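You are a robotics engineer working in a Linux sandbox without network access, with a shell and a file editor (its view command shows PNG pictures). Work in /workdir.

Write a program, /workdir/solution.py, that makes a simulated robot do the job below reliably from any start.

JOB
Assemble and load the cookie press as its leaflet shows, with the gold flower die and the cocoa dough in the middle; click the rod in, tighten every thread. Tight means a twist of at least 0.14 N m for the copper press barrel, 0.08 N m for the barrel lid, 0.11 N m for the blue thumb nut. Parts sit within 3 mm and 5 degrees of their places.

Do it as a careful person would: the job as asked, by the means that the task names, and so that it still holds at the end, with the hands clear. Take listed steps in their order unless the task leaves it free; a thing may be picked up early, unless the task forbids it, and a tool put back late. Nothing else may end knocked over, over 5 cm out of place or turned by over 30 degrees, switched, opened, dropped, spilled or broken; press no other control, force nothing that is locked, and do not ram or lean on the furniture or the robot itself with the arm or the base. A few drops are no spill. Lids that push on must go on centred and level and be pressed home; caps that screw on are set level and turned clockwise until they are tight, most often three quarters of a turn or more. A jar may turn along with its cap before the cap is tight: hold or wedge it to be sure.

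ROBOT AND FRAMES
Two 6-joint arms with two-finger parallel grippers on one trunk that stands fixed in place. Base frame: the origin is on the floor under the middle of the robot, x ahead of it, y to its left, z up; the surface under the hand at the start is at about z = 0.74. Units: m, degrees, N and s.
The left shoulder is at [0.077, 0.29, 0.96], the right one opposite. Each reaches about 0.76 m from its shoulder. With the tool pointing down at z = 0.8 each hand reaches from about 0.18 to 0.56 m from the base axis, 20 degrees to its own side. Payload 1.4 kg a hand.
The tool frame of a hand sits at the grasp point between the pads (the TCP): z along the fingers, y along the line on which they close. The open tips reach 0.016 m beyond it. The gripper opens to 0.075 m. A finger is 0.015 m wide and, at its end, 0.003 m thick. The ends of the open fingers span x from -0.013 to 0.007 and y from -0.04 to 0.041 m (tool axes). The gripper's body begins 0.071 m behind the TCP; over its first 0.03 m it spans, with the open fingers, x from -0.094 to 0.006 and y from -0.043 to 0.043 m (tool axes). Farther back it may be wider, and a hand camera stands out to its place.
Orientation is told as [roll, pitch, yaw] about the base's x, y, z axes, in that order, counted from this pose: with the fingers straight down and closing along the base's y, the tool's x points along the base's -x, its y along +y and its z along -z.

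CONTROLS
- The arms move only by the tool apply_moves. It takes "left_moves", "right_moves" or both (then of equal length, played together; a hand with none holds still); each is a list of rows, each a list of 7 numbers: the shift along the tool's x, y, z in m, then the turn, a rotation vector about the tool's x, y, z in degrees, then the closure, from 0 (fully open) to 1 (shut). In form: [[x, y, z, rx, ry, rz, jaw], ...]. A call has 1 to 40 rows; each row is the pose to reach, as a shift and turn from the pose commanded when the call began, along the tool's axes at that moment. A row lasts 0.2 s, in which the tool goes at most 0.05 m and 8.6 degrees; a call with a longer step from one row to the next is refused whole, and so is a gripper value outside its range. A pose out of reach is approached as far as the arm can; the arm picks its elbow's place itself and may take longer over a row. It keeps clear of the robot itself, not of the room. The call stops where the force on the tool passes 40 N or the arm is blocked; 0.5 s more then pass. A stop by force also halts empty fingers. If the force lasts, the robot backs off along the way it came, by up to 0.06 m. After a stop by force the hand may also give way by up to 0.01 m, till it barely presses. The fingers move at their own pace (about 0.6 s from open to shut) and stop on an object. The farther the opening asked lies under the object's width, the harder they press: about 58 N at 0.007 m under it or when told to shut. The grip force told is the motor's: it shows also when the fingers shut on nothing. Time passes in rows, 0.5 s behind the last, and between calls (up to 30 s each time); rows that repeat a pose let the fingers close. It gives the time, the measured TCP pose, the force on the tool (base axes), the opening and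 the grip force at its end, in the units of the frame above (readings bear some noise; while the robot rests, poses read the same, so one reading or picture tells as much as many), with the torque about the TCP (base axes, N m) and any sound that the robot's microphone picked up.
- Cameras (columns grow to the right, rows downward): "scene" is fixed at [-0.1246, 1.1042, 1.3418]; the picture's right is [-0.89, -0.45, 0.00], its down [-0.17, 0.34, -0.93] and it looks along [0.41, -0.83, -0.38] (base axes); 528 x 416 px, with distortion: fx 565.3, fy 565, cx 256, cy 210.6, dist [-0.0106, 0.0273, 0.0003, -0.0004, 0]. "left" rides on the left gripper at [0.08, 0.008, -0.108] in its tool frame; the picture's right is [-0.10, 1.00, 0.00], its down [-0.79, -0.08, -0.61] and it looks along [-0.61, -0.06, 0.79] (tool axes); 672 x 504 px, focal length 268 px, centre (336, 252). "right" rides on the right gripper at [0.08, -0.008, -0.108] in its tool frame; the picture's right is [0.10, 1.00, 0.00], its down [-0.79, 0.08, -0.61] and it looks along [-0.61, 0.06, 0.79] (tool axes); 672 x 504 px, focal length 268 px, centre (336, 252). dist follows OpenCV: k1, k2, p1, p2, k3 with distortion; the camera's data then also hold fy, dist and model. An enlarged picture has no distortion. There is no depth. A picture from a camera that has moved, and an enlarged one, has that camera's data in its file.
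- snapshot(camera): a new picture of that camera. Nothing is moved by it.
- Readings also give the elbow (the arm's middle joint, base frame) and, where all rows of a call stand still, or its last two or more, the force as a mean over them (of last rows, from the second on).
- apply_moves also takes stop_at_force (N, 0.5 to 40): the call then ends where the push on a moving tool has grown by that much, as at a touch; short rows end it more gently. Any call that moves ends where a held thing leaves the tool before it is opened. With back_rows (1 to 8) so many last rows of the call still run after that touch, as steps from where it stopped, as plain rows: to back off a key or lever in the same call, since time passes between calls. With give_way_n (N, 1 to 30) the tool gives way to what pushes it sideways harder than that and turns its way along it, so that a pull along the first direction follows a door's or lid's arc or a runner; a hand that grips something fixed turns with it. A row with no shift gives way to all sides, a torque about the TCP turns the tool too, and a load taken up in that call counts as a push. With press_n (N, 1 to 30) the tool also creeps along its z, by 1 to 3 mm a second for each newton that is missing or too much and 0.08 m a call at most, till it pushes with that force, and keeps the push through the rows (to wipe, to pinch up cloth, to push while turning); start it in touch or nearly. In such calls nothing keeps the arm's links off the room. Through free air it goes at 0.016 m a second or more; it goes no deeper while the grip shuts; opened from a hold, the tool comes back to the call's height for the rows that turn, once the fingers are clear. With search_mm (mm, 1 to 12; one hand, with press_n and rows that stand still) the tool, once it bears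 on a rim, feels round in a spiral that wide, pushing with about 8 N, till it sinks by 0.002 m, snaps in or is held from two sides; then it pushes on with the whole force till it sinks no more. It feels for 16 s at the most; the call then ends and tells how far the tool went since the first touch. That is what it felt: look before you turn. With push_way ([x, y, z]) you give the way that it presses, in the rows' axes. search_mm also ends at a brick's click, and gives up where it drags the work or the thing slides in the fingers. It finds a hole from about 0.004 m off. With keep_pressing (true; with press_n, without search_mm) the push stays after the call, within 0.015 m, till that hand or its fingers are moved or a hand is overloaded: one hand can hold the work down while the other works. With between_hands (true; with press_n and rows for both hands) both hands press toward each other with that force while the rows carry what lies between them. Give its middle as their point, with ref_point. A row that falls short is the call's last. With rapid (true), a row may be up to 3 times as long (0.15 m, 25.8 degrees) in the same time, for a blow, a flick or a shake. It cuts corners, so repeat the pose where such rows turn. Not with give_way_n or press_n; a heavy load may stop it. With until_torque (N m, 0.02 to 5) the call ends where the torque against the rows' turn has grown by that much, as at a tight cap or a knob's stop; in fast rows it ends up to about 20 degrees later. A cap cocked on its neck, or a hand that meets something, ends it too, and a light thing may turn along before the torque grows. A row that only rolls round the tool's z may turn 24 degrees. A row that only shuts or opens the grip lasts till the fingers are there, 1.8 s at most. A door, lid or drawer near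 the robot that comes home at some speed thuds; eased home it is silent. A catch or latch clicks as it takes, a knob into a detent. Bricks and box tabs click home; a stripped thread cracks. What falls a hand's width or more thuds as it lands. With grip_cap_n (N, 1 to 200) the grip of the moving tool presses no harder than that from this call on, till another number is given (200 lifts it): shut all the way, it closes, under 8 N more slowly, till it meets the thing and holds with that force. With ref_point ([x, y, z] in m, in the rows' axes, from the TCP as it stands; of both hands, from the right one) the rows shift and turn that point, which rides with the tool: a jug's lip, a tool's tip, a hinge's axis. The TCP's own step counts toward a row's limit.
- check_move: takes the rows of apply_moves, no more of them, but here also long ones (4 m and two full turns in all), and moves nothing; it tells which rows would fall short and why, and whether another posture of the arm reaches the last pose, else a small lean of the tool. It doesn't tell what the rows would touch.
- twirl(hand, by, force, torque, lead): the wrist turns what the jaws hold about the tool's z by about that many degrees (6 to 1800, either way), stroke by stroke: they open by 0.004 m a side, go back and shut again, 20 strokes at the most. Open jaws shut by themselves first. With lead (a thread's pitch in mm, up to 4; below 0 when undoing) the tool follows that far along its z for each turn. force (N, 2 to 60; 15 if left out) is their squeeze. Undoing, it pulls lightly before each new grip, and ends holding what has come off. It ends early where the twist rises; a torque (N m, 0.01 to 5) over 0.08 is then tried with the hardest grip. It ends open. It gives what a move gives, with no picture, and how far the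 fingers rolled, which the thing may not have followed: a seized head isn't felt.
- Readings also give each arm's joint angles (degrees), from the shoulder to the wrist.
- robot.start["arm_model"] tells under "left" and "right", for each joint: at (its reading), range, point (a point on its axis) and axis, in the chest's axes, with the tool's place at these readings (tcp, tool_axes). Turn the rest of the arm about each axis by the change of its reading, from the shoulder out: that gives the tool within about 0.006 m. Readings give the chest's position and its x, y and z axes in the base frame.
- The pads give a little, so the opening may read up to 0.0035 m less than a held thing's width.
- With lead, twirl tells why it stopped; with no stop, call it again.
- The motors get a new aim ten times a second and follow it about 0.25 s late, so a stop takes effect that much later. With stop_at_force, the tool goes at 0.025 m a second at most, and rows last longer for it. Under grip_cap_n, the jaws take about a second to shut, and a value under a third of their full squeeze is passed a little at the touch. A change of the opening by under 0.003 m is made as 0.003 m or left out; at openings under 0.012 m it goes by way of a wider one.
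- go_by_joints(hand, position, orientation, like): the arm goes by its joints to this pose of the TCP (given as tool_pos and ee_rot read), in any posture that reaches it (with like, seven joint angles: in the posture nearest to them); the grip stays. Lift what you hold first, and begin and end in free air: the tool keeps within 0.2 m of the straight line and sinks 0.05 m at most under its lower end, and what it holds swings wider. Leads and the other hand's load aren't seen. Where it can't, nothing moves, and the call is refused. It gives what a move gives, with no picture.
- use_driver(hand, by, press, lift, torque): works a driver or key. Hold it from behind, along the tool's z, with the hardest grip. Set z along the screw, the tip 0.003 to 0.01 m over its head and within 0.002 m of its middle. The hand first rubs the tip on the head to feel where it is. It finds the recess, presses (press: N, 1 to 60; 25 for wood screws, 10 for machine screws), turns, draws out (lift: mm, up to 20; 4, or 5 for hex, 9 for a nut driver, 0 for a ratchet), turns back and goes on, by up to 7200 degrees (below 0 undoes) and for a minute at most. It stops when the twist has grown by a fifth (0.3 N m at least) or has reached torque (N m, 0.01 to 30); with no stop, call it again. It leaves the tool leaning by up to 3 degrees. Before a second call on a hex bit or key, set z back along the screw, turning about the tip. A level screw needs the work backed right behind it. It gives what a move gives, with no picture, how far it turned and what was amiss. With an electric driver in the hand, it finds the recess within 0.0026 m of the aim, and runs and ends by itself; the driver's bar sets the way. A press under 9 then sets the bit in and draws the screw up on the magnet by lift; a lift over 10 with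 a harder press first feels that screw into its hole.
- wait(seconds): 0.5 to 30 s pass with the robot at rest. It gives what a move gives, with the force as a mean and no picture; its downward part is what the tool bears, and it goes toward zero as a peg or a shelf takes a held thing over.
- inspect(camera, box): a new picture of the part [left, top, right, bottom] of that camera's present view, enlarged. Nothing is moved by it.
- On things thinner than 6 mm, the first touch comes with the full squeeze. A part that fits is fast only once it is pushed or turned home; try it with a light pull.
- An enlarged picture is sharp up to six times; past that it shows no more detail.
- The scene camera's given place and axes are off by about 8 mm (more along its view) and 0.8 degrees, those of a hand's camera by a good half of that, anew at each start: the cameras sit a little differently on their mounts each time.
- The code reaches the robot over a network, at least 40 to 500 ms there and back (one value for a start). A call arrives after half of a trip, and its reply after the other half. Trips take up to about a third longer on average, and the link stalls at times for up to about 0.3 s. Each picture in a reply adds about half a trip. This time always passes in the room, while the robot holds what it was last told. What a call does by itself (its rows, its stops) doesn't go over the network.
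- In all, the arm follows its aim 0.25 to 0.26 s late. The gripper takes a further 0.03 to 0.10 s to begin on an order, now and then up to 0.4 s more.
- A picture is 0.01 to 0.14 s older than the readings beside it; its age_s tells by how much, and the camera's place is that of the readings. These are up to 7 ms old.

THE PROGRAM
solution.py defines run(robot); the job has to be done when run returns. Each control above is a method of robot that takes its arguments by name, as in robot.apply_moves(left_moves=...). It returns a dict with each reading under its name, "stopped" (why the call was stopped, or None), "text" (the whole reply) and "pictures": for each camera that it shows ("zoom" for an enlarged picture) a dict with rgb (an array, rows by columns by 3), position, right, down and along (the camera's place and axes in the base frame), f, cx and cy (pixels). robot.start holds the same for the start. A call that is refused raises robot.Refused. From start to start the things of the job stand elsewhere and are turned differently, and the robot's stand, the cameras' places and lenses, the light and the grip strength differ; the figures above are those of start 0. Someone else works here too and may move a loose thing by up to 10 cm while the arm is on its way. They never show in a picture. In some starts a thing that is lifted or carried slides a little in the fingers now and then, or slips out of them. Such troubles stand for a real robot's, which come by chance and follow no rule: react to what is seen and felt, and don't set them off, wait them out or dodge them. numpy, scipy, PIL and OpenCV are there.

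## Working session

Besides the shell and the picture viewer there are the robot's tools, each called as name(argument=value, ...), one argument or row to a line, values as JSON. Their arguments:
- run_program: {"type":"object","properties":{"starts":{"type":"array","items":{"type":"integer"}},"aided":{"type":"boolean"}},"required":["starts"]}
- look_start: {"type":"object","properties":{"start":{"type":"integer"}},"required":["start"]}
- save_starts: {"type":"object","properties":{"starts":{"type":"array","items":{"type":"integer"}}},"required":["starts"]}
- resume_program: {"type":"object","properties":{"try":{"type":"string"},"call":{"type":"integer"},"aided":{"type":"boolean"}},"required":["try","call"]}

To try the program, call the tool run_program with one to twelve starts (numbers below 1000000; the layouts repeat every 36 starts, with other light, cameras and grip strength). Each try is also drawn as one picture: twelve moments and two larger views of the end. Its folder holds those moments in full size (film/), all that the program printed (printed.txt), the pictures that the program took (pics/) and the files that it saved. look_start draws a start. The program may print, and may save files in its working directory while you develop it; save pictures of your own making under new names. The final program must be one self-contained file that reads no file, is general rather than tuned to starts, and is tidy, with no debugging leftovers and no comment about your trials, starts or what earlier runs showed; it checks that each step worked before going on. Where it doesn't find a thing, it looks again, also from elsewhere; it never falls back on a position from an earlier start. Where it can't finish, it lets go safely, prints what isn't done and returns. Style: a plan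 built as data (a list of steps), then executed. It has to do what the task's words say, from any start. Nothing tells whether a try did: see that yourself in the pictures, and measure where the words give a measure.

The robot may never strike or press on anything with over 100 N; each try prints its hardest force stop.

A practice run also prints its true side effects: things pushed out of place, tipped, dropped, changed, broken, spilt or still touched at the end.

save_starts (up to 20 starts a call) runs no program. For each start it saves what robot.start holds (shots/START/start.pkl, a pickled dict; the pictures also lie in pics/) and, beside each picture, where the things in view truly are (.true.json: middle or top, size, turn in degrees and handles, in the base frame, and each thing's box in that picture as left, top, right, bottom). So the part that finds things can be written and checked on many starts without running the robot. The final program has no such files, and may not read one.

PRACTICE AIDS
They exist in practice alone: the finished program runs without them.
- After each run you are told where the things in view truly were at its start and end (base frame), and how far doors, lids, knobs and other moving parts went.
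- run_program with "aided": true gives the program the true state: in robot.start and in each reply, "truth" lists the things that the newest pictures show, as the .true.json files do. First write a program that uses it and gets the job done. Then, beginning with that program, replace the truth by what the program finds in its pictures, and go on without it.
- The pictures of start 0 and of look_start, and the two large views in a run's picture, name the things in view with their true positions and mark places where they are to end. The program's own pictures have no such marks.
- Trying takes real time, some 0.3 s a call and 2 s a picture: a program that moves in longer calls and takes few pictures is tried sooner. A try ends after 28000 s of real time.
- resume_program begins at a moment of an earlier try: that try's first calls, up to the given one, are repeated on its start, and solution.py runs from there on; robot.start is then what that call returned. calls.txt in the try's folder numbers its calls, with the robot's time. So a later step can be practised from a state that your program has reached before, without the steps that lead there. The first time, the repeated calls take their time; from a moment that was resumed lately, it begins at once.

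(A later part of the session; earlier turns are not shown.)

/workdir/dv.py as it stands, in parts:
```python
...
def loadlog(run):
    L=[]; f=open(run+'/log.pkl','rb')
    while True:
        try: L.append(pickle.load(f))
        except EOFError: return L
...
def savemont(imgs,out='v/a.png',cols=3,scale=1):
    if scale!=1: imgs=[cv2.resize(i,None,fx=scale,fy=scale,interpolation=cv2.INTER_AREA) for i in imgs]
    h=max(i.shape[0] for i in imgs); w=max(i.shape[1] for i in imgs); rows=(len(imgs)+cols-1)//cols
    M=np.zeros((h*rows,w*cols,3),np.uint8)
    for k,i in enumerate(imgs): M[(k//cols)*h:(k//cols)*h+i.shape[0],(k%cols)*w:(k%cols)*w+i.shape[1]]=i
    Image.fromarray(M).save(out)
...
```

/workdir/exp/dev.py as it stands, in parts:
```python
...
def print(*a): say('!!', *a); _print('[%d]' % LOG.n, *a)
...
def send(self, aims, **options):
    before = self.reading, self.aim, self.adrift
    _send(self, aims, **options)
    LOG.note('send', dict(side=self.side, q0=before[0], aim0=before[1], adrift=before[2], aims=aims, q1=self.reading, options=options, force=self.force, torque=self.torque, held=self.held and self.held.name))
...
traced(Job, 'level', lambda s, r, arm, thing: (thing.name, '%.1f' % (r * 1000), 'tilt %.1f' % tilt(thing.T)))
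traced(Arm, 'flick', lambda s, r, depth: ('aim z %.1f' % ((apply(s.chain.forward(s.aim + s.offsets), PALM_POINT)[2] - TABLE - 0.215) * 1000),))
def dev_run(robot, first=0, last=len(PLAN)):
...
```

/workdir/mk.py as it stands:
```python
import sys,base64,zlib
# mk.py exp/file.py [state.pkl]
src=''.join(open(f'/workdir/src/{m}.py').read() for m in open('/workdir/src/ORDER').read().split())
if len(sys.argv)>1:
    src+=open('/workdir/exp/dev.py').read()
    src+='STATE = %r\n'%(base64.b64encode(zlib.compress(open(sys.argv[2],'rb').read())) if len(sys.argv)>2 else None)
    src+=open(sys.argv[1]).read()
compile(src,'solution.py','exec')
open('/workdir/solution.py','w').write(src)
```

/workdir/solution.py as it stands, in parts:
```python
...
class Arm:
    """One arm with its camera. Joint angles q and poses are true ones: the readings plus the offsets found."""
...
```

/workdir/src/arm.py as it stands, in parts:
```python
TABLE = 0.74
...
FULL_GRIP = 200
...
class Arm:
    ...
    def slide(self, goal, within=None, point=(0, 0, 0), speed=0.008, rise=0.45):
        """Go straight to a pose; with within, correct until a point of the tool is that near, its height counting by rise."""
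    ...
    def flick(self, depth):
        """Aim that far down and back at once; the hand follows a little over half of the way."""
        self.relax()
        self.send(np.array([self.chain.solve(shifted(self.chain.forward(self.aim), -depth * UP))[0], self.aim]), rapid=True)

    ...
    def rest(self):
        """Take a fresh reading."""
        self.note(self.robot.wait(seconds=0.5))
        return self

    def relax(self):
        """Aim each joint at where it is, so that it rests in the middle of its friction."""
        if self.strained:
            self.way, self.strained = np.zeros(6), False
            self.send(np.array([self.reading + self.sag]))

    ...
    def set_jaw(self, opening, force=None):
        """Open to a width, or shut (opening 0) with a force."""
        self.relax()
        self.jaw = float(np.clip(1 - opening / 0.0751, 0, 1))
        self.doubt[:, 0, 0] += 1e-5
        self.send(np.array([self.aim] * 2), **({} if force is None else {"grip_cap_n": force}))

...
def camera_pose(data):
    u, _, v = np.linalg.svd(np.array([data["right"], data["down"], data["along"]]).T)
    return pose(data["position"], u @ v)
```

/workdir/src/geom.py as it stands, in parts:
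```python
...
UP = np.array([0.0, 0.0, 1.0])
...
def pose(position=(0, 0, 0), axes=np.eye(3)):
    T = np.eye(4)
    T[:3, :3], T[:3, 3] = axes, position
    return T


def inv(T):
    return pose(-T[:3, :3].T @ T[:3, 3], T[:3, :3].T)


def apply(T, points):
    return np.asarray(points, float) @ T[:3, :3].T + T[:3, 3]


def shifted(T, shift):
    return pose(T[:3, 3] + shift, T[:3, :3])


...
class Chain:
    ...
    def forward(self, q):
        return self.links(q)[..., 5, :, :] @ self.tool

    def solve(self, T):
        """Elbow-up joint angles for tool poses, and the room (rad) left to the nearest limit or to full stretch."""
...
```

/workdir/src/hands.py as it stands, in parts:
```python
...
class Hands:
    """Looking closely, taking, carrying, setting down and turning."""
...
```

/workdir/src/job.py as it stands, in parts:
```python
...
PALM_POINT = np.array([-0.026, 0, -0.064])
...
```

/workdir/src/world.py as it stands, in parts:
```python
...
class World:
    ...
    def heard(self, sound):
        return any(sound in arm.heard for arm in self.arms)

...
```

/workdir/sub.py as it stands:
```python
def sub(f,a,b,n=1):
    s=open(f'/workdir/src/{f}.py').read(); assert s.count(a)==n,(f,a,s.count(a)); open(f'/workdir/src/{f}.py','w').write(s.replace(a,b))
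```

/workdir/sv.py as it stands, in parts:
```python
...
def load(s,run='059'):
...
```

View /workdir/v/a.png

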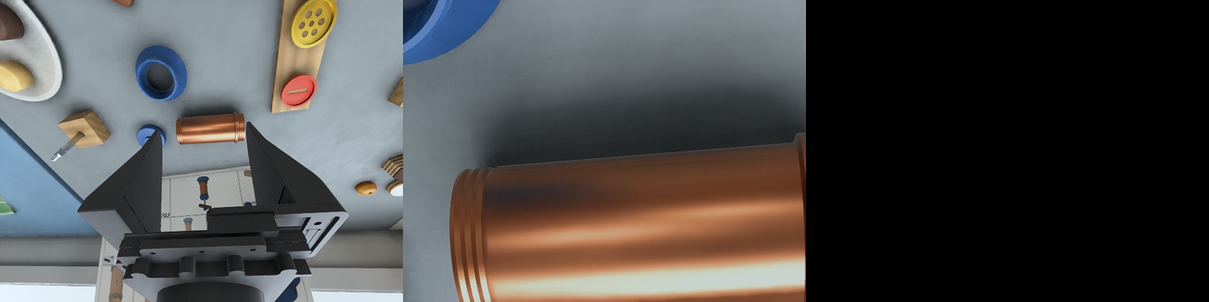

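```bash
cd /workdir && cat > t48.py <<'E'
from dv import *
best=[]
for run in sorted(glob.glob('runs/0[01]*_start0')):
    for f in glob.glob(run+'/pics/*.json'):
        d=json.load(open(f))
        if 'position' not in d or 'true' in f: continue
        s=apply(inv(camera_pose(d)),[0.76,0.1,0.85])
        u=d['f']*s[:2]/s[2]+[d['cx'],d['cy']]
        if s[2]>0 and 150<u[0]<520 and 80<u[1]<330: best.append((int(d['f']/s[2]),f[:-5]+'.png'))
best.sort(reverse=True); print(*best[:9],sep='\n')
savemont([np.array(Image.open(f).convert('RGB'))[::-1,::-1] for _,f in best[:6]],cols=3,scale=0.75)
E
python3 t48.py
```

```text
(1354, 'runs/003_start0/pics/009_zoom.png')
(1004, 'runs/003_start0/pics/001_zoom.png')
(801, 'runs/010_start0/pics/006_zoom.png')
(663, 'runs/005_start0/pics/152_right.png')
(641, 'runs/006_start0/pics/084_left.png')
(617, 'runs/006_start0/pics/090_left.png')
(616, 'runs/005_start0/pics/025_left.png')
(607, 'runs/005_start0/pics/248_right.png')
(599, 'runs/006_start0/pics/114_left.png')
```

View /workdir/v/a.png

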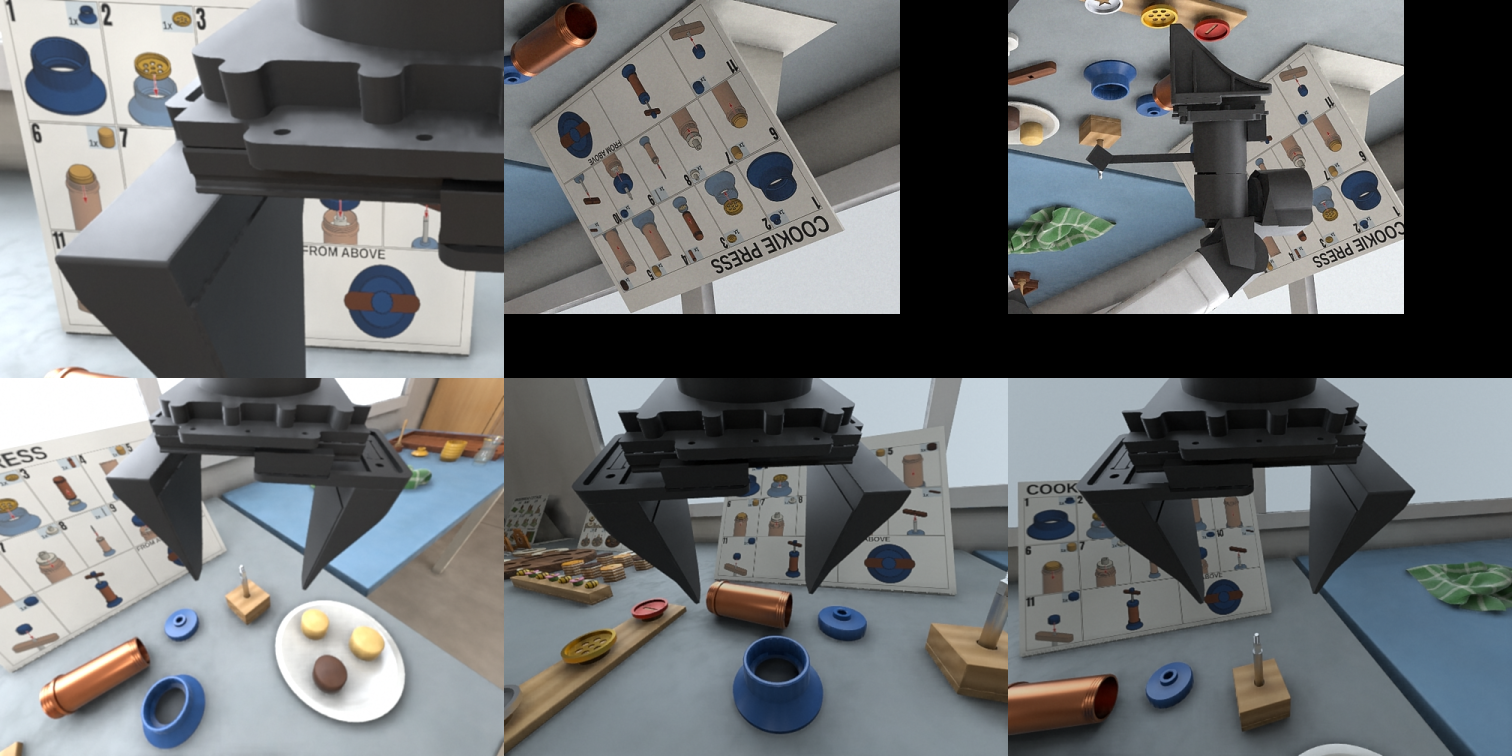

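```bash
cd /workdir && for r in runs/067_* runs/070_* runs/071_*; do [ -f $r/trace.txt ] && grep -q flick $r/trace.txt && echo "${r:5}: $(grep 'flick\|HEARD.*snap' $r/trace.txt | sed 's/.*aim z //; s/.*heard: //' | tr '\n' ' ')"; done; cat > t49.py <<'E'
from dv import *
for run in sorted(glob.glob('runs/067_*')+glob.glob('runs/07*_*')):
    try: L=[x for x in loadlog(run) if x[1] not in('note','start')]
    except Exception: continue
    out=[]
    for k,(n,name,kw,r) in enumerate(L):
        for side in('left','right'):
            rows=kw.get(side+'_moves')
            if rows and len(rows)==1 and k and 'grip_cap_n' in L[k-1][2] and 0.03<0.0751*(1-rows[0][6])<0.041:
                f=[x[3][side+'_grasp_force'] for x in L[k+1:k+8] if side+'_grasp_force' in x[3]]
                out.append('%.1f>%.1f:%.1f/%.1f%s'%(L[k-1][3][side+'_width']*1000,75.1*(1-rows[0][6])-0.35,r[side+'_width']*1000,r[side+'_grasp_force'],'' if r[side+'_grasp_force']<=0.9 else '(%.1f-%.1f) |'%(min(f),max(f))))
    if out: print(run[5:],' '.join(out))
E
python3 t49.py
```

```text
067_start1: 70.8 70.3 68.6 66.3 66.3 63.5 61.9 60.4 snap 58.0 
067_start3: 69.7 68.5 66.4 64.0 62.9 61.8 61.4 59.6 snap 58.6 
067_start5: 69.7 67.1 66.7 66.1 63.3 63.0 snap 60.9 
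067_start6: 70.7 69.8 70.0 66.5 66.5 62.8 61.6 snap 59.2 
070_start10: 67.5 65.0 66.2 63.5 63.3 63.0 60.9 snap 58.0 
070_start7: 68.8 66.6 66.2 64.7 61.7 61.2 snap 60.4 
071_start10: 68.6 66.9 66.2 65.3 62.7 61.4 60.6 snap 59.7 
071_start11: 68.2 65.8 65.8 63.9 63.4 61.4 58.8 57.9 snap, crash 56.4 
071_start12: 70.0 67.1 67.4 64.4 62.5 61.4 61.5 58.9 57.1 snap 57.3 
071_start13: 65.5 64.3 63.1 62.1 61.7 snap 58.9 
071_start15: 67.6 65.0 64.4 62.2 61.8 60.6 59.4 snap 57.3 
071_start8: 68.8 67.6 65.2 64.3 63.8 62.7 snap 60.6 
071_start9: 67.6 68.4 66.7 66.0 63.8 63.4 63.4 59.9 snap 58.4 
067_start1 44.9>38.9:38.9/0.0 44.9>37.9:38.6/3.1(2.7-3.8) | 44.9>38.9:38.9/0.1 44.9>37.9:38.6/2.6(2.3-2.7) | 44.4>38.4:38.6/0.0 44.4>37.4:38.0/3.4(2.9-3.4) | 44.4>38.4:38.6/0.0 44.4>37.4:38.0/3.9(3.6-4.4) | 44.9>38.9:38.9/0.1 44.9>37.9:38.3/1.2(1.1-1.4) |
067_start2 45.0>39.0:39.0/0.0 45.0>38.0:38.5/2.9(2.2-3.2) | 44.5>38.5:38.7/2.0(1.7-2.1) | 44.7>38.7:39.0/1.1(0.0-0.8) |
067_start3 45.0>39.0:39.0/0.8 45.0>38.0:38.5/2.6(2.2-3.0) | 44.5>38.5:38.7/1.9(0.7-2.2) | 45.0>39.0:39.0/0.0 45.0>38.0:38.2/1.7(1.3-2.0) |
067_start4 44.6>38.6:38.6/0.0 44.6>37.6:38.0/3.0(2.6-3.7) | 44.9>38.9:38.9/0.1 44.9>37.9:38.6/2.4(2.3-2.9) | 44.6>38.6:38.6/1.5(0.0-0.7) |
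067_start5 45.2>38.2:38.5/0.6 45.5>37.5:38.0/3.7(3.9-4.4) | 45.0>39.0:39.0/0.1 45.0>38.0:38.2/2.2(1.8-2.2) | 45.0>39.0:39.0/0.0 45.0>38.0:38.2/1.6(1.3-1.7) |
067_start6 45.1>39.1:39.2/0.0 45.1>38.1:38.6/2.8(2.4-2.8) | 44.5>38.5:38.6/0.5 44.5>37.5:38.1/3.2(2.8-3.3) | 45.1>39.1:38.9/0.0 45.1>38.1:38.1/1.2(0.7-1.0) |
070_start10 45.1>39.1:38.9/0.1 45.1>38.1:38.2/2.1(2.0-2.3) | 45.1>39.1:38.9/0.7 45.1>38.1:38.6/3.7(2.9-3.2) | 44.5>38.5:38.6/0.3 44.5>37.5:38.2/2.9(2.5-3.3) |
070_start7 44.9>38.9:39.1/0.0 44.9>37.9:38.4/2.9(2.4-2.9) | 44.5>38.5:38.8/1.0(1.0-1.4) | 44.5>38.5:38.8/0.7 44.9>37.9:38.4/3.6(3.3-3.8) |
071_start10 45.2>38.2:38.4/1.5(1.1-1.8) | 44.4>38.4:38.4/0.1 44.5>37.5:38.2/3.5(3.6-3.9) | 45.1>39.1:38.9/0.0 45.1>38.1:38.4/2.3(2.2-2.6) |
071_start11 44.5>38.5:38.9/1.3(1.4-1.7) | 44.9>38.9:38.9/0.5 44.9>37.9:38.5/2.8(3.1-3.8) | 44.5>38.5:38.5/0.4 44.5>37.5:38.1/3.1(2.4-3.5) |
071_start12 45.0>39.0:39.0/0.0 45.0>38.0:38.1/2.1(1.9-2.2) | 45.0>39.0:39.0/0.6 45.0>38.0:38.7/2.9(2.5-3.0) | 44.7>38.7:38.7/1.6(0.7-1.8) |
071_start13 44.8>38.8:39.0/0.8 45.1>38.1:38.4/3.5(2.8-2.9) | 44.5>38.5:38.7/1.2(0.9-1.6) | 44.8>38.8:38.7/0.8 44.8>37.8:38.4/3.4(3.3-3.7) |
071_start14 45.2>38.2:38.4/0.5 45.2>37.2:38.4/4.3(3.7-4.5) | 44.8>38.8:39.2/0.2 44.8>37.8:38.4/2.8(2.3-3.3) | 44.8>38.8:39.6/0.1 44.8>37.8:38.4/0.0 44.8>36.8:35.2/0.0
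071_start15 44.9>38.9:38.9/0.0 44.9>37.9:38.4/2.1(1.7-2.2) | 45.1>39.1:38.9/0.0 45.1>38.1:38.4/1.3(1.2-1.7) | 45.1>39.1:38.9/0.1 45.1>38.1:38.4/1.9(1.4-2.2) |
071_start8 44.8>38.8:38.9/0.1 44.8>37.8:38.1/1.8(1.4-1.8) | 45.1>39.1:38.9/0.1 45.1>38.1:38.6/2.9(2.5-2.9) | 44.6>38.6:38.6/0.2 44.6>37.6:38.1/2.9(2.7-3.2) |
071_start9 45.0>39.0:38.7/0.0 45.0>38.0:38.1/1.8(0.9-1.4) | 45.0>39.0:39.1/0.1 45.0>38.0:38.4/1.1(0.8-1.3) | 45.0>39.0:39.1/0.6 45.0>38.0:38.1/1.0(0.7-1.5) |
```

```bash
cd /workdir && python3 - <<'E'
from sub import sub
sub('arm','''        """Hold something brittle with a few newtons, closing on it a millimetre farther at each try.

        The jaws go by whole millimetres, and squeeze hard if they end short of what was asked: so ask a little less."""
        aim = width + 0.0001
        for _ in range(3):
            self.set_jaw(width + 0.006, FULL_GRIP)
            aim = self.width - math.floor((self.width - aim + 0.001) * 1000) / 1000
            self.jaw = 1 - (aim + 0.00035) / 0.0751
            self.send(np.array([self.aim]))
            if self.squeeze > 0.9:
                return
            aim -= 0.0005
''','''        """Hold something brittle with a few newtons: close to its width, and a millimetre farther if that is hardly felt.

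        The jaws go by whole millimetres, and squeeze hard if they end short of what was asked: so ask a little less."""
        aim = width + 0.0001
        for _ in range(2):
            self.set_jaw(width + 0.006, FULL_GRIP)
            aim = self.width - math.floor((self.width - aim + 0.001) * 1000) / 1000
            self.jaw = 1 - (aim + 0.00035) / 0.0751
            self.send(np.array([self.aim]))
            if self.squeeze + self.rest().squeeze > 1.8:
                return
            aim -= 0.0005
''')
sub('hands','> 0.004 or arm.squeeze < 0.8:','> 0.004:')
sub('arm','''    def flick(self, depth):
        """Aim that far down and back at once; the hand follows a little over half of the way."""
        self.relax()
        self.send(np.array([self.chain.solve(shifted(self.chain.forward(self.aim), -depth * UP))[0], self.aim]), rapid=True)
''','''    def flick(self, depth, lower):
        """Aim that far down and at once back, to a little lower than before; the hand follows a little over half of the way."""
        top = self.chain.forward(self.aim)
        self.send(self.chain.solve(np.array([shifted(top, -depth * UP), shifted(top, -lower * UP)]))[0], rapid=True)
''')
sub('job','''            for height in np.arange(0.068, 0.042, -0.0015):
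                arm.slide(shifted(touch, height * UP) @ pose(-PALM_POINT), within=0.0015, point=PALM_POINT, rise=1)
                arm.flick(TAP_STROKE)
''','''            arm.slide(shifted(touch, 0.78 * TAP_STROKE * UP) @ pose(-PALM_POINT), within=0.0015, point=PALM_POINT, rise=1)
            arm.relax()
            for _ in range(50):
                arm.flick(TAP_STROKE, TAP_STEP)
''')
sub('job','ROD_LENGTH, TAP_STROKE = 0.094, 0.09','ROD_LENGTH, TAP_STROKE, TAP_STEP = 0.094, 0.09, 0.0005')
E
sed -i "s/traced(Arm, 'flick', lambda s, r, depth:/traced(Arm, 'flick', lambda s, r, depth, lower:/" exp/dev.py
cat > exp/h1.py <<'E'
def run(robot):
    global TAP_STROKE
    TAP_STROKE = (0.09, 0.13)[int(abs(robot.start['left_tool_pos'][0]) * 1e4) % 2]
    rise = Hands.rise
    def lazy(self, arm, height):
        if self.world.heard('snap'): return
        rise(self, arm, height)
    Hands.rise = lazy
    job = dev_run(robot, 0, 11)
    arm = job.worker
    z = lambda: (apply(arm.chain.forward(arm.aim + arm.offsets), PALM_POINT)[2] - TABLE - 0.215) * 1000
    if job.world.heard('snap'):
        print('D', TAP_STROKE, 'snap at %.1f' % z(), job.world.heard('crash'))
        for k in range(50):
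            if job.world.heard('crash') or arm.stopped: break
            arm.flick(TAP_STROKE, TAP_STEP)
        print('end at %.1f' % z(), job.world.heard('crash'), arm.stopped)
E
python3 mk.py exp/h1.py; python3 - <<'E'
import pickle
for s in range(8,36):
    print(s,int(abs(pickle.load(open(f'/workdir/shots/{s}/start.pkl','rb'))['left_tool_pos'][0])*1e4)%2,end=' | ')
E
```

```text
8 0 | 9 0 | 10 0 | 11 0 | 12 1 | 13 0 | 14 0 | 15 1 | 16 0 | 17 1 | 18 0 | 19 1 | 20 1 | 21 1 | 22 0 | 23 1 | 24 1 | 25 1 | 26 0 | 27 0 | 28 0 | 29 0 | 30 1 | 31 0 | 32 1 | 33 0 | 34 1 | 35 1 | 
```

```bash
cd /workdir
grep -c "lazy" solution.py
```

```text
2
```

run_program(
  starts=[11,14,16,18,22,17,19,20,21],
)

```text
start 11: the program ran to its end; ended at 666 s after 412 calls; force stops 1, the hardest at 51 N; side effects: cp rod is still touched; picture: runs/072_start11/film.png
truly, at the start (base frame, m): cookie press foot middle [0.304, 0.153, 0.756], turned -156.0 degrees; flower die middle [0.49, 0.291, 0.763], turned -88.0 degrees; honey dough round middle [0.424, -0.103, 0.759], turned -92.0 degrees; cocoa dough round middle [0.363, -0.065, 0.759], turned -92.0 degrees; honey dough round middle [0.361, -0.136, 0.759], turned -92.0 degrees; press piston middle [0.405, 0.209, 0.753], turned 45.0 degrees; press handle middle [0.569, -0.205, 0.746], turned 160.0 degrees; copper press barrel middle [0.59, 0.002, 0.765], turned -46.0 degrees; piston rod middle [0.528, -0.114, 0.795], turned -80.0 degrees; barrel lid middle [0.568, 0.127, 0.751], turned 45.0 degrees; blue thumb nut middle [0.443, 0.057, 0.748], turned -53.0 degrees; dough plate middle [0.383, -0.102, 0.746], turned -92.0 degrees; rod holder middle [0.528, -0.114, 0.756], turned -80.0 degrees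; star die middle [0.41, 0.288, 0.763], turned -88.0 degrees; die holder middle [0.49, 0.291, 0.75], turned -88.0 degrees; ribbon die middle [0.57, 0.294, 0.763], turned -88.0 degrees
truly, at the end (base frame, m): cookie press foot middle [0.322, 0.158, 0.756], turned -158.0 degrees; flower die middle [0.322, 0.157, 0.76], turned -123.0 degrees; press piston middle [0.322, 0.158, 0.861], turned 32.0 degrees; press handle middle [0.569, -0.205, 0.746], turned 160.0 degrees; copper press barrel middle [0.322, 0.158, 0.82], turned 55.0 degrees; piston rod middle [0.321, 0.158, 0.906], turned -44.0 degrees; barrel lid middle [0.568, 0.127, 0.751], turned 45.0 degrees; blue thumb nut middle [0.443, 0.057, 0.748], turned -53.0 degrees; star die middle [0.41, 0.288, 0.763], turned -88.0 degrees; die holder middle [0.49, 0.291, 0.75], turned -88.0 degrees; dough plate middle [0.383, -0.102, 0.746], turned -92.0 degrees; ribbon die middle [0.57, 0.294, 0.763], turned -88.0 degrees; rod holder middle [0.524, -0.116, 0.756], turned -80.0 degrees; sugar bee middle [0.545, 0.46, 0.764], turned 0.0 degrees
[402] done t 654 real 782
[402] D 0.09 snap at 56.9 False
[412] end at -1.3 False stopped in row 2 (left hand): the force on the tool passed its limit at 51 N (the readings are from after the stop); the commanded pose is now the measured one

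start 14: the program ran to its end; ended at 1403 s after 512 calls; force stops 0; side effects: cp barrel on the floor; picture: runs/072_start14/film.png
truly, at the start (base frame, m): cookie press foot middle [0.288, 0.029, 0.756], turned 7.0 degrees; flower die middle [0.406, 0.233, 0.763], turned -98.0 degrees; honey dough round middle [0.359, -0.205, 0.759], turned -96.0 degrees; cocoa dough round middle [0.301, -0.163, 0.759], turned -96.0 degrees; honey dough round middle [0.294, -0.234, 0.759], turned -96.0 degrees; press piston middle [0.236, 0.188, 0.753], turned 40.0 degrees; press handle middle [0.499, -0.176, 0.746], turned 154.0 degrees; copper press barrel middle [0.398, 0.015, 0.765], turned 82.0 degrees; piston rod middle [0.54, -0.081, 0.795], turned -63.0 degrees; barrel lid middle [0.505, 0.107, 0.751], turned 126.0 degrees; blue thumb nut middle [0.327, -0.046, 0.748], turned 175.0 degrees; dough plate middle [0.318, -0.2, 0.746], turned -96.0 degrees; star die middle [0.327, 0.244, 0.763], turned -98.0 degrees; die holder middle [0.406, 0.233, 0.75], turned -98.0 degrees; rod holder middle [0.54, -0.081, 0.756], turned -63.0 degrees; ribbon die middle [0.485, 0.222, 0.763], turned -98.0 degrees
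truly, at the end (base frame, m): cookie press foot middle [0.366, 0.32, 0.756], turned 98.0 degrees; flower die middle [0.366, 0.321, 0.76], turned -60.0 degrees; honey dough round middle [0.359, -0.205, 0.759], turned -96.0 degrees; cocoa dough round middle [0.301, -0.163, 0.759], turned -96.0 degrees; honey dough round middle [0.294, -0.234, 0.759], turned -96.0 degrees; press handle middle [0.499, -0.176, 0.746], turned 154.0 degrees; copper press barrel middle [-0.211, 0.722, 0.025], turned 60.0 degrees; piston rod middle [0.54, -0.081, 0.795], turned -63.0 degrees; barrel lid middle [0.505, 0.107, 0.751], turned 126.0 degrees; blue thumb nut middle [0.327, -0.046, 0.748], turned 175.0 degrees; star die middle [0.327, 0.242, 0.763], turned -98.0 degrees; die holder middle [0.406, 0.23, 0.75], turned -97.0 degrees; dough plate middle [0.318, -0.2, 0.746], turned -96.0 degrees; pick holder middle [0.495, 0.545, 0.752], turned -90.0 degrees; ribbon die middle [0.486, 0.223, 0.763], turned -95.0 degrees; honey-topped comb cake middle [0.58, 0.486, 0.756], turned -90.0 degrees
[53] stand foot: the foot is not where it was
[176] insert barrel: the barrel is not in its place
[243] insert barrel: the barrel is not where it was
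[310] insert barrel: the barrel is not where it was
[377] insert barrel: the barrel is not where it was
[444] insert barrel: the barrel is not where it was
[511] insert barrel: the barrel is not where it was
[512] Not done from insert barrel

start 16: the program ran to its end; ended at 616 s after 426 calls; force stops 1, the hardest at 85 N; side effects: none; picture: runs/072_start16/film.png
truly, at the start (base frame, m): cookie press foot middle [0.458, 0.165, 0.756], turned 153.0 degrees; flower die middle [0.411, 0.447, 0.763], turned -63.0 degrees; honey dough round middle [0.436, -0.001, 0.759], turned -90.0 degrees; cocoa dough round middle [0.374, 0.035, 0.759], turned -90.0 degrees; honey dough round middle [0.374, -0.036, 0.759], turned -90.0 degrees; press piston middle [0.512, 0.287, 0.753], turned 166.0 degrees; press handle middle [0.586, 0.252, 0.746], turned 81.0 degrees; copper press barrel middle [0.59, 0.408, 0.765], turned 81.0 degrees; piston rod middle [0.6, 0.114, 0.795], turned -105.0 degrees; barrel lid middle [0.356, 0.28, 0.751], turned -51.0 degrees; blue thumb nut middle [0.264, 0.102, 0.748], turned 83.0 degrees; dough plate middle [0.395, -0.001, 0.746], turned -90.0 degrees; star die middle [0.339, 0.41, 0.763], turned -63.0 degrees; die holder middle [0.411, 0.447, 0.75], turned -63.0 degrees; ribbon die middle [0.482, 0.483, 0.763], turned -63.0 degrees; rod holder middle [0.6, 0.114, 0.756], turned -105.0 degrees
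truly, at the end (base frame, m): cookie press foot middle [0.363, 0.181, 0.756], turned 149.0 degrees; flower die middle [0.363, 0.182, 0.76], turned -121.0 degrees; honey dough round middle [0.364, 0.181, 0.833], turned -60.0 degrees; press piston middle [0.362, 0.182, 0.861], turned 152.0 degrees; press handle middle [0.586, 0.252, 0.746], turned 81.0 degrees; copper press barrel middle [0.363, 0.181, 0.82], turned -100.0 degrees; piston rod middle [0.362, 0.182, 0.906], turned -107.0 degrees; barrel lid middle [0.356, 0.28, 0.751], turned -51.0 degrees; blue thumb nut middle [0.264, 0.102, 0.748], turned 83.0 degrees; dough plate middle [0.395, -0.001, 0.746], turned -90.0 degrees; star die middle [0.339, 0.41, 0.763], turned -63.0 degrees; rod holder middle [0.598, 0.115, 0.756], turned -105.0 degrees; die holder middle [0.411, 0.447, 0.75], turned -63.0 degrees; ribbon die middle [0.482, 0.483, 0.763], turned -63.0 degrees; cookie press leaflet middle [0.777, 0.291, 0.873], turned -93.0 degrees
[410] done t 598 real 743
[410] D 0.09 snap at 57.0 False
[426] end at -1.5 False stopped in row 2 (left hand): the force on the tool passed its limit at 85 N (the readings are from after the stop); the commanded pose is now the measured one

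start 18: the program ran to its end; ended at 891 s after 549 calls; force stops 1, the hardest at 77 N; side effects: cp rod is still touched; picture: runs/072_start18/film.png
truly, at the start (base frame, m): cookie press foot middle [0.551, 0.032, 0.756], turned -36.0 degrees; flower die middle [0.583, 0.241, 0.763], turned -86.0 degrees; honey dough round middle [0.498, -0.142, 0.759], turned -99.0 degrees; cocoa dough round middle [0.443, -0.097, 0.759], turned -99.0 degrees; honey dough round middle [0.431, -0.167, 0.759], turned -99.0 degrees; press piston middle [0.557, 0.132, 0.753], turned 30.0 degrees; press handle middle [0.66, 0.121, 0.746], turned 78.0 degrees; copper press barrel middle [0.532, 0.356, 0.765], turned 45.0 degrees; piston rod middle [0.642, -0.075, 0.795], turned -107.0 degrees; barrel lid middle [0.441, 0.045, 0.751], turned 27.0 degrees; blue thumb nut middle [0.396, 0.186, 0.748], turned -114.0 degrees; dough plate middle [0.457, -0.135, 0.746], turned -99.0 degrees; star die middle [0.503, 0.236, 0.763], turned -86.0 degrees; rod holder middle [0.642, -0.075, 0.756], turned -107.0 degrees; die holder middle [0.583, 0.241, 0.75], turned -86.0 degrees
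truly, at the end (base frame, m): cookie press foot middle [0.369, 0.206, 0.756], turned 97.0 degrees; flower die middle [0.369, 0.206, 0.76], turned 15.0 degrees; cocoa dough round middle [0.368, 0.205, 0.804], turned -69.0 degrees; press piston middle [0.368, 0.206, 0.861], turned 134.0 degrees; press handle middle [0.66, 0.121, 0.746], turned 78.0 degrees; copper press barrel middle [0.369, 0.206, 0.82], turned -89.0 degrees; piston rod middle [0.368, 0.206, 0.906], turned -73.0 degrees; barrel lid middle [0.441, 0.045, 0.751], turned 27.0 degrees; blue thumb nut middle [0.339, 0.354, 0.748], turned -85.0 degrees; star die middle [0.503, 0.236, 0.763], turned -86.0 degrees; die holder middle [0.583, 0.241, 0.75], turned -86.0 degrees; ribbon die middle [0.663, 0.247, 0.763], turned -86.0 degrees; sugar bee middle [0.595, 0.46, 0.764], turned 0.0 degrees; dough plate middle [0.457, -0.135, 0.746], turned -99.0 degrees; sugar flower middle [0.595, 0.505, 0.762], turned 0.0 degrees; rod holder middle [0.638, -0.076, 0.756], turned -107.0 degrees
[125] insert barrel: the barrel is not where it was
[136] insert barrel: the barrel is not where it was
[367] insert honey: the honey is not where it was
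[534] done t 874 real 1002
[534] D 0.09 snap at 59.9 False
[549] end at -0.2 False stopped in row 2 (left hand): the force on the tool passed its limit at 77 N (the readings are from after the stop); the commanded pose is now the measured one

start 22: the program ran to its end; ended at 913 s after 519 calls; force stops 0; side effects: cp stand tipped; picture: runs/072_start22/film.png
truly, at the start (base frame, m): cookie press foot middle [0.412, 0.191, 0.756], turned 123.0 degrees; flower die middle [0.415, 0.342, 0.763], turned -80.0 degrees; honey dough round middle [0.357, -0.09, 0.759], turned -82.0 degrees; cocoa dough round middle [0.291, -0.064, 0.759], turned -82.0 degrees; honey dough round middle [0.301, -0.134, 0.759], turned -82.0 degrees; press piston middle [0.256, 0.247, 0.753], turned -75.0 degrees; press handle middle [0.542, -0.102, 0.746], turned -1.0 degrees; copper press barrel middle [0.541, 0.183, 0.765], turned 103.0 degrees; piston rod middle [0.402, 0.06, 0.795], turned -77.0 degrees; barrel lid middle [0.261, 0.155, 0.751], turned -44.0 degrees; blue thumb nut middle [0.291, 0.059, 0.748], turned -21.0 degrees; dough plate middle [0.316, -0.096, 0.746], turned -82.0 degrees; rod holder middle [0.402, 0.06, 0.756], turned -77.0 degrees; star die middle [0.336, 0.328, 0.763], turned -80.0 degrees; die holder middle [0.415, 0.342, 0.75], turned -80.0 degrees; ribbon die middle [0.494, 0.356, 0.763], turned -80.0 degrees
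truly, at the end (base frame, m): cookie press foot middle [0.37, 0.238, 0.756], turned 121.0 degrees; press handle middle [0.542, -0.102, 0.746], turned -1.0 degrees; copper press barrel middle [0.37, 0.238, 0.82], turned 65.0 degrees; piston rod middle [0.35, -0.056, 0.759], turned 127.0 degrees; barrel lid middle [0.261, 0.155, 0.751], turned -44.0 degrees; blue thumb nut middle [0.291, 0.059, 0.748], turned -21.0 degrees; star die middle [0.336, 0.328, 0.763], turned -80.0 degrees; die holder middle [0.415, 0.342, 0.75], turned -80.0 degrees; ribbon die middle [0.494, 0.356, 0.763], turned -80.0 degrees; sugar bee middle [0.495, 0.51, 0.764], turned 0.0 degrees; sugar flower middle [0.495, 0.555, 0.762], turned 0.0 degrees; sugar bee middle [0.495, 0.6, 0.764], turned 0.0 degrees; sugar flower middle [0.495, 0.645, 0.762], turned 0.0 degrees; pick holder middle [0.495, 0.645, 0.752], turned -90.0 degrees; dough plate middle [0.316, -0.096, 0.746], turned -82.0 degrees; honey-topped comb cake middle [0.58, 0.586, 0.756], turned -90.0 degrees
[373] insert rod: the rod is not where it was
[403] insert rod: the rod is not where it was
[432] insert rod: the rod is not where it was
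[460] insert rod: the rod is not where it was
[490] insert rod: the rod is not where it was
[518] insert rod: the rod is not where it was
[519] Not done from insert rod

start 17: the program ran to its end; ended at 647 s after 450 calls; force stops 1, the hardest at 90 N; side effects: cp barrel is still touched; picture: runs/072_start17/film.png
truly, at the start (base frame, m): cookie press foot middle [0.551, 0.098, 0.756], turned -156.0 degrees; flower die middle [0.486, 0.311, 0.763], turned -90.0 degrees; honey dough round middle [0.407, -0.033, 0.759], turned -76.0 degrees; cocoa dough round middle [0.339, -0.014, 0.759], turned -76.0 degrees; honey dough round middle [0.356, -0.083, 0.759], turned -76.0 degrees; press piston middle [0.391, 0.21, 0.753], turned -166.0 degrees; press handle middle [0.713, -0.127, 0.746], turned -27.0 degrees; copper press barrel middle [0.511, 0.203, 0.765], turned 173.0 degrees; piston rod middle [0.528, -0.031, 0.795], turned -83.0 degrees; barrel lid middle [0.286, 0.227, 0.751], turned -55.0 degrees; blue thumb nut middle [0.421, 0.103, 0.748], turned -71.0 degrees; dough plate middle [0.367, -0.043, 0.746], turned -76.0 degrees; star die middle [0.406, 0.311, 0.763], turned -90.0 degrees; die holder middle [0.486, 0.311, 0.75], turned -90.0 degrees; rod holder middle [0.528, -0.031, 0.756], turned -83.0 degrees; ribbon die middle [0.566, 0.31, 0.763], turned -90.0 degrees
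truly, at the end (base frame, m): cookie press foot middle [0.354, 0.137, 0.756], turned 82.0 degrees; cocoa dough round middle [0.354, 0.136, 0.804], turned -60.0 degrees; honey dough round middle [0.355, 0.138, 0.833], turned -62.0 degrees; press piston middle [0.354, 0.138, 0.861], turned 163.0 degrees; press handle middle [0.713, -0.127, 0.746], turned -27.0 degrees; copper press barrel middle [0.354, 0.137, 0.82], turned 38.0 degrees; piston rod middle [0.354, 0.138, 0.906], turned -76.0 degrees; barrel lid middle [0.286, 0.227, 0.751], turned -55.0 degrees; blue thumb nut middle [0.421, 0.103, 0.748], turned -71.0 degrees; dough plate middle [0.367, -0.043, 0.746], turned -76.0 degrees; star die middle [0.406, 0.311, 0.763], turned -90.0 degrees; rod holder middle [0.525, -0.031, 0.756], turned -83.0 degrees; die holder middle [0.486, 0.311, 0.75], turned -90.0 degrees; ribbon die middle [0.566, 0.31, 0.763], turned -90.0 degrees; cookie press leaflet middle [0.772, 0.135, 0.873], turned -91.0 degrees
[263] insert cocoa: the cocoa is not where it was
[447] done t 644 real 773
[447] D 0.13 snap at 88.2 False
[450] end at 5.0 False stopped in row 2 (left hand): the force on the tool passed its limit at 90 N (the readings are from after the stop); the commanded pose is now the measured one

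start 19: the program ran to its end; ended at 656 s after 442 calls; force stops 0; side effects: none; picture: runs/072_start19/film.png
truly, at the start (base frame, m): cookie press foot middle [0.431, 0.009, 0.756], turned -109.0 degrees; flower die middle [0.483, 0.315, 0.763], turned -58.0 degrees; honey dough round middle [0.45, -0.161, 0.759], turned -91.0 degrees; cocoa dough round middle [0.389, -0.124, 0.759], turned -91.0 degrees; honey dough round middle [0.388, -0.195, 0.759], turned -91.0 degrees; press piston middle [0.467, 0.16, 0.753], turned 33.0 degrees; press handle middle [0.566, -0.165, 0.746], turned -132.0 degrees; copper press barrel middle [0.571, 0.168, 0.765], turned 1.0 degrees; piston rod middle [0.556, -0.065, 0.795], turned -95.0 degrees; barrel lid middle [0.336, 0.146, 0.751], turned 14.0 degrees; blue thumb nut middle [0.52, 0.042, 0.748], turned 105.0 degrees; star die middle [0.415, 0.273, 0.763], turned -58.0 degrees; dough plate middle [0.409, -0.16, 0.746], turned -91.0 degrees; die holder middle [0.483, 0.315, 0.75], turned -58.0 degrees; sugar bee middle [0.545, 0.46, 0.764], turned 0.0 degrees; sugar flower middle [0.545, 0.505, 0.762], turned 0.0 degrees
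truly, at the end (base frame, m): cookie press foot middle [0.337, 0.335, 0.756], turned -79.0 degrees; flower die middle [0.336, 0.335, 0.76], turned -43.0 degrees; honey dough round middle [0.335, 0.334, 0.775], turned 1.0 degrees; press piston middle [0.336, 0.335, 0.861], turned 46.0 degrees; press handle middle [0.566, -0.165, 0.746], turned -132.0 degrees; copper press barrel middle [0.337, 0.335, 0.82], turned -66.0 degrees; piston rod middle [0.336, 0.335, 0.908], turned -58.0 degrees; barrel lid middle [0.336, 0.146, 0.751], turned 14.0 degrees; blue thumb nut middle [0.52, 0.042, 0.748], turned 105.0 degrees; star die middle [0.415, 0.273, 0.763], turned -58.0 degrees; die holder middle [0.483, 0.315, 0.75], turned -58.0 degrees; sugar bee middle [0.545, 0.46, 0.764], turned 0.0 degrees; dough plate middle [0.409, -0.16, 0.746], turned -91.0 degrees; ribbon die middle [0.551, 0.357, 0.763], turned -58.0 degrees; pick holder middle [0.545, 0.595, 0.752], turned -90.0 degrees; honey-topped comb cake middle [0.63, 0.536, 0.756], turned -90.0 degrees
[261] insert cocoa: the cocoa is not where it was
[441] click rod: the hand cannot get over the rod
[441] click rod: the hand cannot get over the rod
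[441] click rod: the hand cannot get over the rod
[441] click rod: the hand cannot get over the rod
[441] click rod: the hand cannot get over the rod
[441] click rod: the hand cannot get over the rod
[442] Not done from click rod

start 20: the program ran to its end; ended at 1319 s after 497 calls; force stops 0; side effects: none; picture: runs/072_start20/film.png
truly, at the start (base frame, m): cookie press foot middle [0.44, 0.095, 0.756], turned 28.0 degrees; flower die middle [0.385, 0.322, 0.763], turned -90.0 degrees; honey dough round middle [0.379, -0.07, 0.759], turned -93.0 degrees; cocoa dough round middle [0.319, -0.032, 0.759], turned -93.0 degrees; honey dough round middle [0.316, -0.103, 0.759], turned -93.0 degrees; press piston middle [0.471, 0.43, 0.753], turned -32.0 degrees; press handle middle [0.564, -0.12, 0.746], turned 167.0 degrees; copper press barrel middle [0.527, 0.232, 0.765], turned -39.0 degrees; piston rod middle [0.504, -0.047, 0.795], turned -95.0 degrees; barrel lid middle [0.291, 0.118, 0.751], turned 64.0 degrees; blue thumb nut middle [0.211, 0.031, 0.748], turned 178.0 degrees; dough plate middle [0.338, -0.068, 0.746], turned -93.0 degrees; star die middle [0.305, 0.322, 0.763], turned -90.0 degrees; rod holder middle [0.504, -0.047, 0.756], turned -95.0 degrees; die holder middle [0.385, 0.322, 0.75], turned -90.0 degrees; ribbon die middle [0.465, 0.322, 0.763], turned -90.0 degrees
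truly, at the end (base frame, m): cookie press foot middle [0.359, 0.238, 0.756], turned 12.0 degrees; flower die middle [0.359, 0.236, 0.766], turned -140.0 degrees; honey dough round middle [0.379, -0.07, 0.759], turned -93.0 degrees; cocoa dough round middle [0.319, -0.032, 0.759], turned -93.0 degrees; honey dough round middle [0.316, -0.103, 0.759], turned -93.0 degrees; press handle middle [0.564, -0.12, 0.746], turned 167.0 degrees; copper press barrel middle [0.527, 0.232, 0.765], turned -39.0 degrees; piston rod middle [0.504, -0.047, 0.795], turned -95.0 degrees; barrel lid middle [0.291, 0.118, 0.751], turned 64.0 degrees; blue thumb nut middle [0.211, 0.031, 0.748], turned 178.0 degrees; die holder middle [0.385, 0.322, 0.75], turned -90.0 degrees; ribbon die middle [0.465, 0.322, 0.763], turned -90.0 degrees; sugar flower middle [0.495, 0.555, 0.762], turned 0.0 degrees; sugar bee middle [0.495, 0.6, 0.764], turned 0.0 degrees; sugar flower middle [0.495, 0.645, 0.762], turned 0.0 degrees; pick holder middle [0.495, 0.645, 0.752], turned -90.0 degrees
[109] insert die: the die is not in its place
[185] insert die: the die is not between the fingers
[263] insert die: the die is not between the fingers
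[340] insert die: the die is not between the fingers
[416] insert die: the die is not between the fingers
[495] insert die: the die is not between the fingers
[497] Not done from insert die

start 21: the program ran to its end; ended at 701 s after 476 calls; force stops 0; side effects: none; picture: runs/072_start21/film.png
truly, at the start (base frame, m): cookie press foot middle [0.55, 0.07, 0.756], turned 37.0 degrees; flower die middle [0.433, 0.308, 0.763], turned -96.0 degrees; honey dough round middle [0.492, -0.13, 0.759], turned -83.0 degrees; cocoa dough round middle [0.427, -0.102, 0.759], turned -83.0 degrees; honey dough round middle [0.435, -0.172, 0.759], turned -83.0 degrees; press piston middle [0.33, 0.002, 0.753], turned -58.0 degrees; press handle middle [0.603, -0.076, 0.746], turned 91.0 degrees; copper press barrel middle [0.44, 0.189, 0.765], turned 6.0 degrees; piston rod middle [0.662, 0.032, 0.795], turned -52.0 degrees; barrel lid middle [0.361, 0.102, 0.751], turned 17.0 degrees; blue thumb nut middle [0.384, 0.21, 0.748], turned 108.0 degrees; star die middle [0.353, 0.316, 0.763], turned -96.0 degrees; die holder middle [0.433, 0.308, 0.75], turned -96.0 degrees; ribbon die middle [0.512, 0.299, 0.763], turned -96.0 degrees; dough plate middle [0.451, -0.135, 0.746], turned -83.0 degrees; rod holder middle [0.662, 0.032, 0.756], turned -52.0 degrees
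truly, at the end (base frame, m): cookie press foot middle [0.371, 0.224, 0.756], turned -98.0 degrees; flower die middle [0.372, 0.225, 0.76], turned -118.0 degrees; honey dough round middle [0.371, 0.225, 0.833], turned 3.0 degrees; cocoa dough round middle [0.371, 0.222, 0.804], turned -55.0 degrees; honey dough round middle [0.371, 0.225, 0.775], turned 4.0 degrees; press piston middle [0.37, 0.224, 0.861], turned -27.0 degrees; press handle middle [0.603, -0.076, 0.746], turned 91.0 degrees; copper press barrel middle [0.371, 0.224, 0.82], turned 99.0 degrees; piston rod middle [0.37, 0.224, 0.908], turned -44.0 degrees; barrel lid middle [0.361, 0.102, 0.751], turned 17.0 degrees; blue thumb nut middle [0.351, 0.413, 0.748], turned 138.0 degrees; star die middle [0.353, 0.316, 0.763], turned -96.0 degrees; die holder middle [0.433, 0.308, 0.75], turned -96.0 degrees; ribbon die middle [0.512, 0.299, 0.763], turned -96.0 degrees; sugar bee middle [0.595, 0.46, 0.764], turned 0.0 degrees; sugar flower middle [0.595, 0.505, 0.762], turned 0.0 degrees
[475] click rod: the hand cannot get over the rod
[475] click rod: the hand cannot get over the rod
[475] click rod: the hand cannot get over the rod
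[475] click rod: the hand cannot get over the rod
[475] click rod: the hand cannot get over the rod
[475] click rod: the hand cannot get over the rod
[476] Not done from click rod
```

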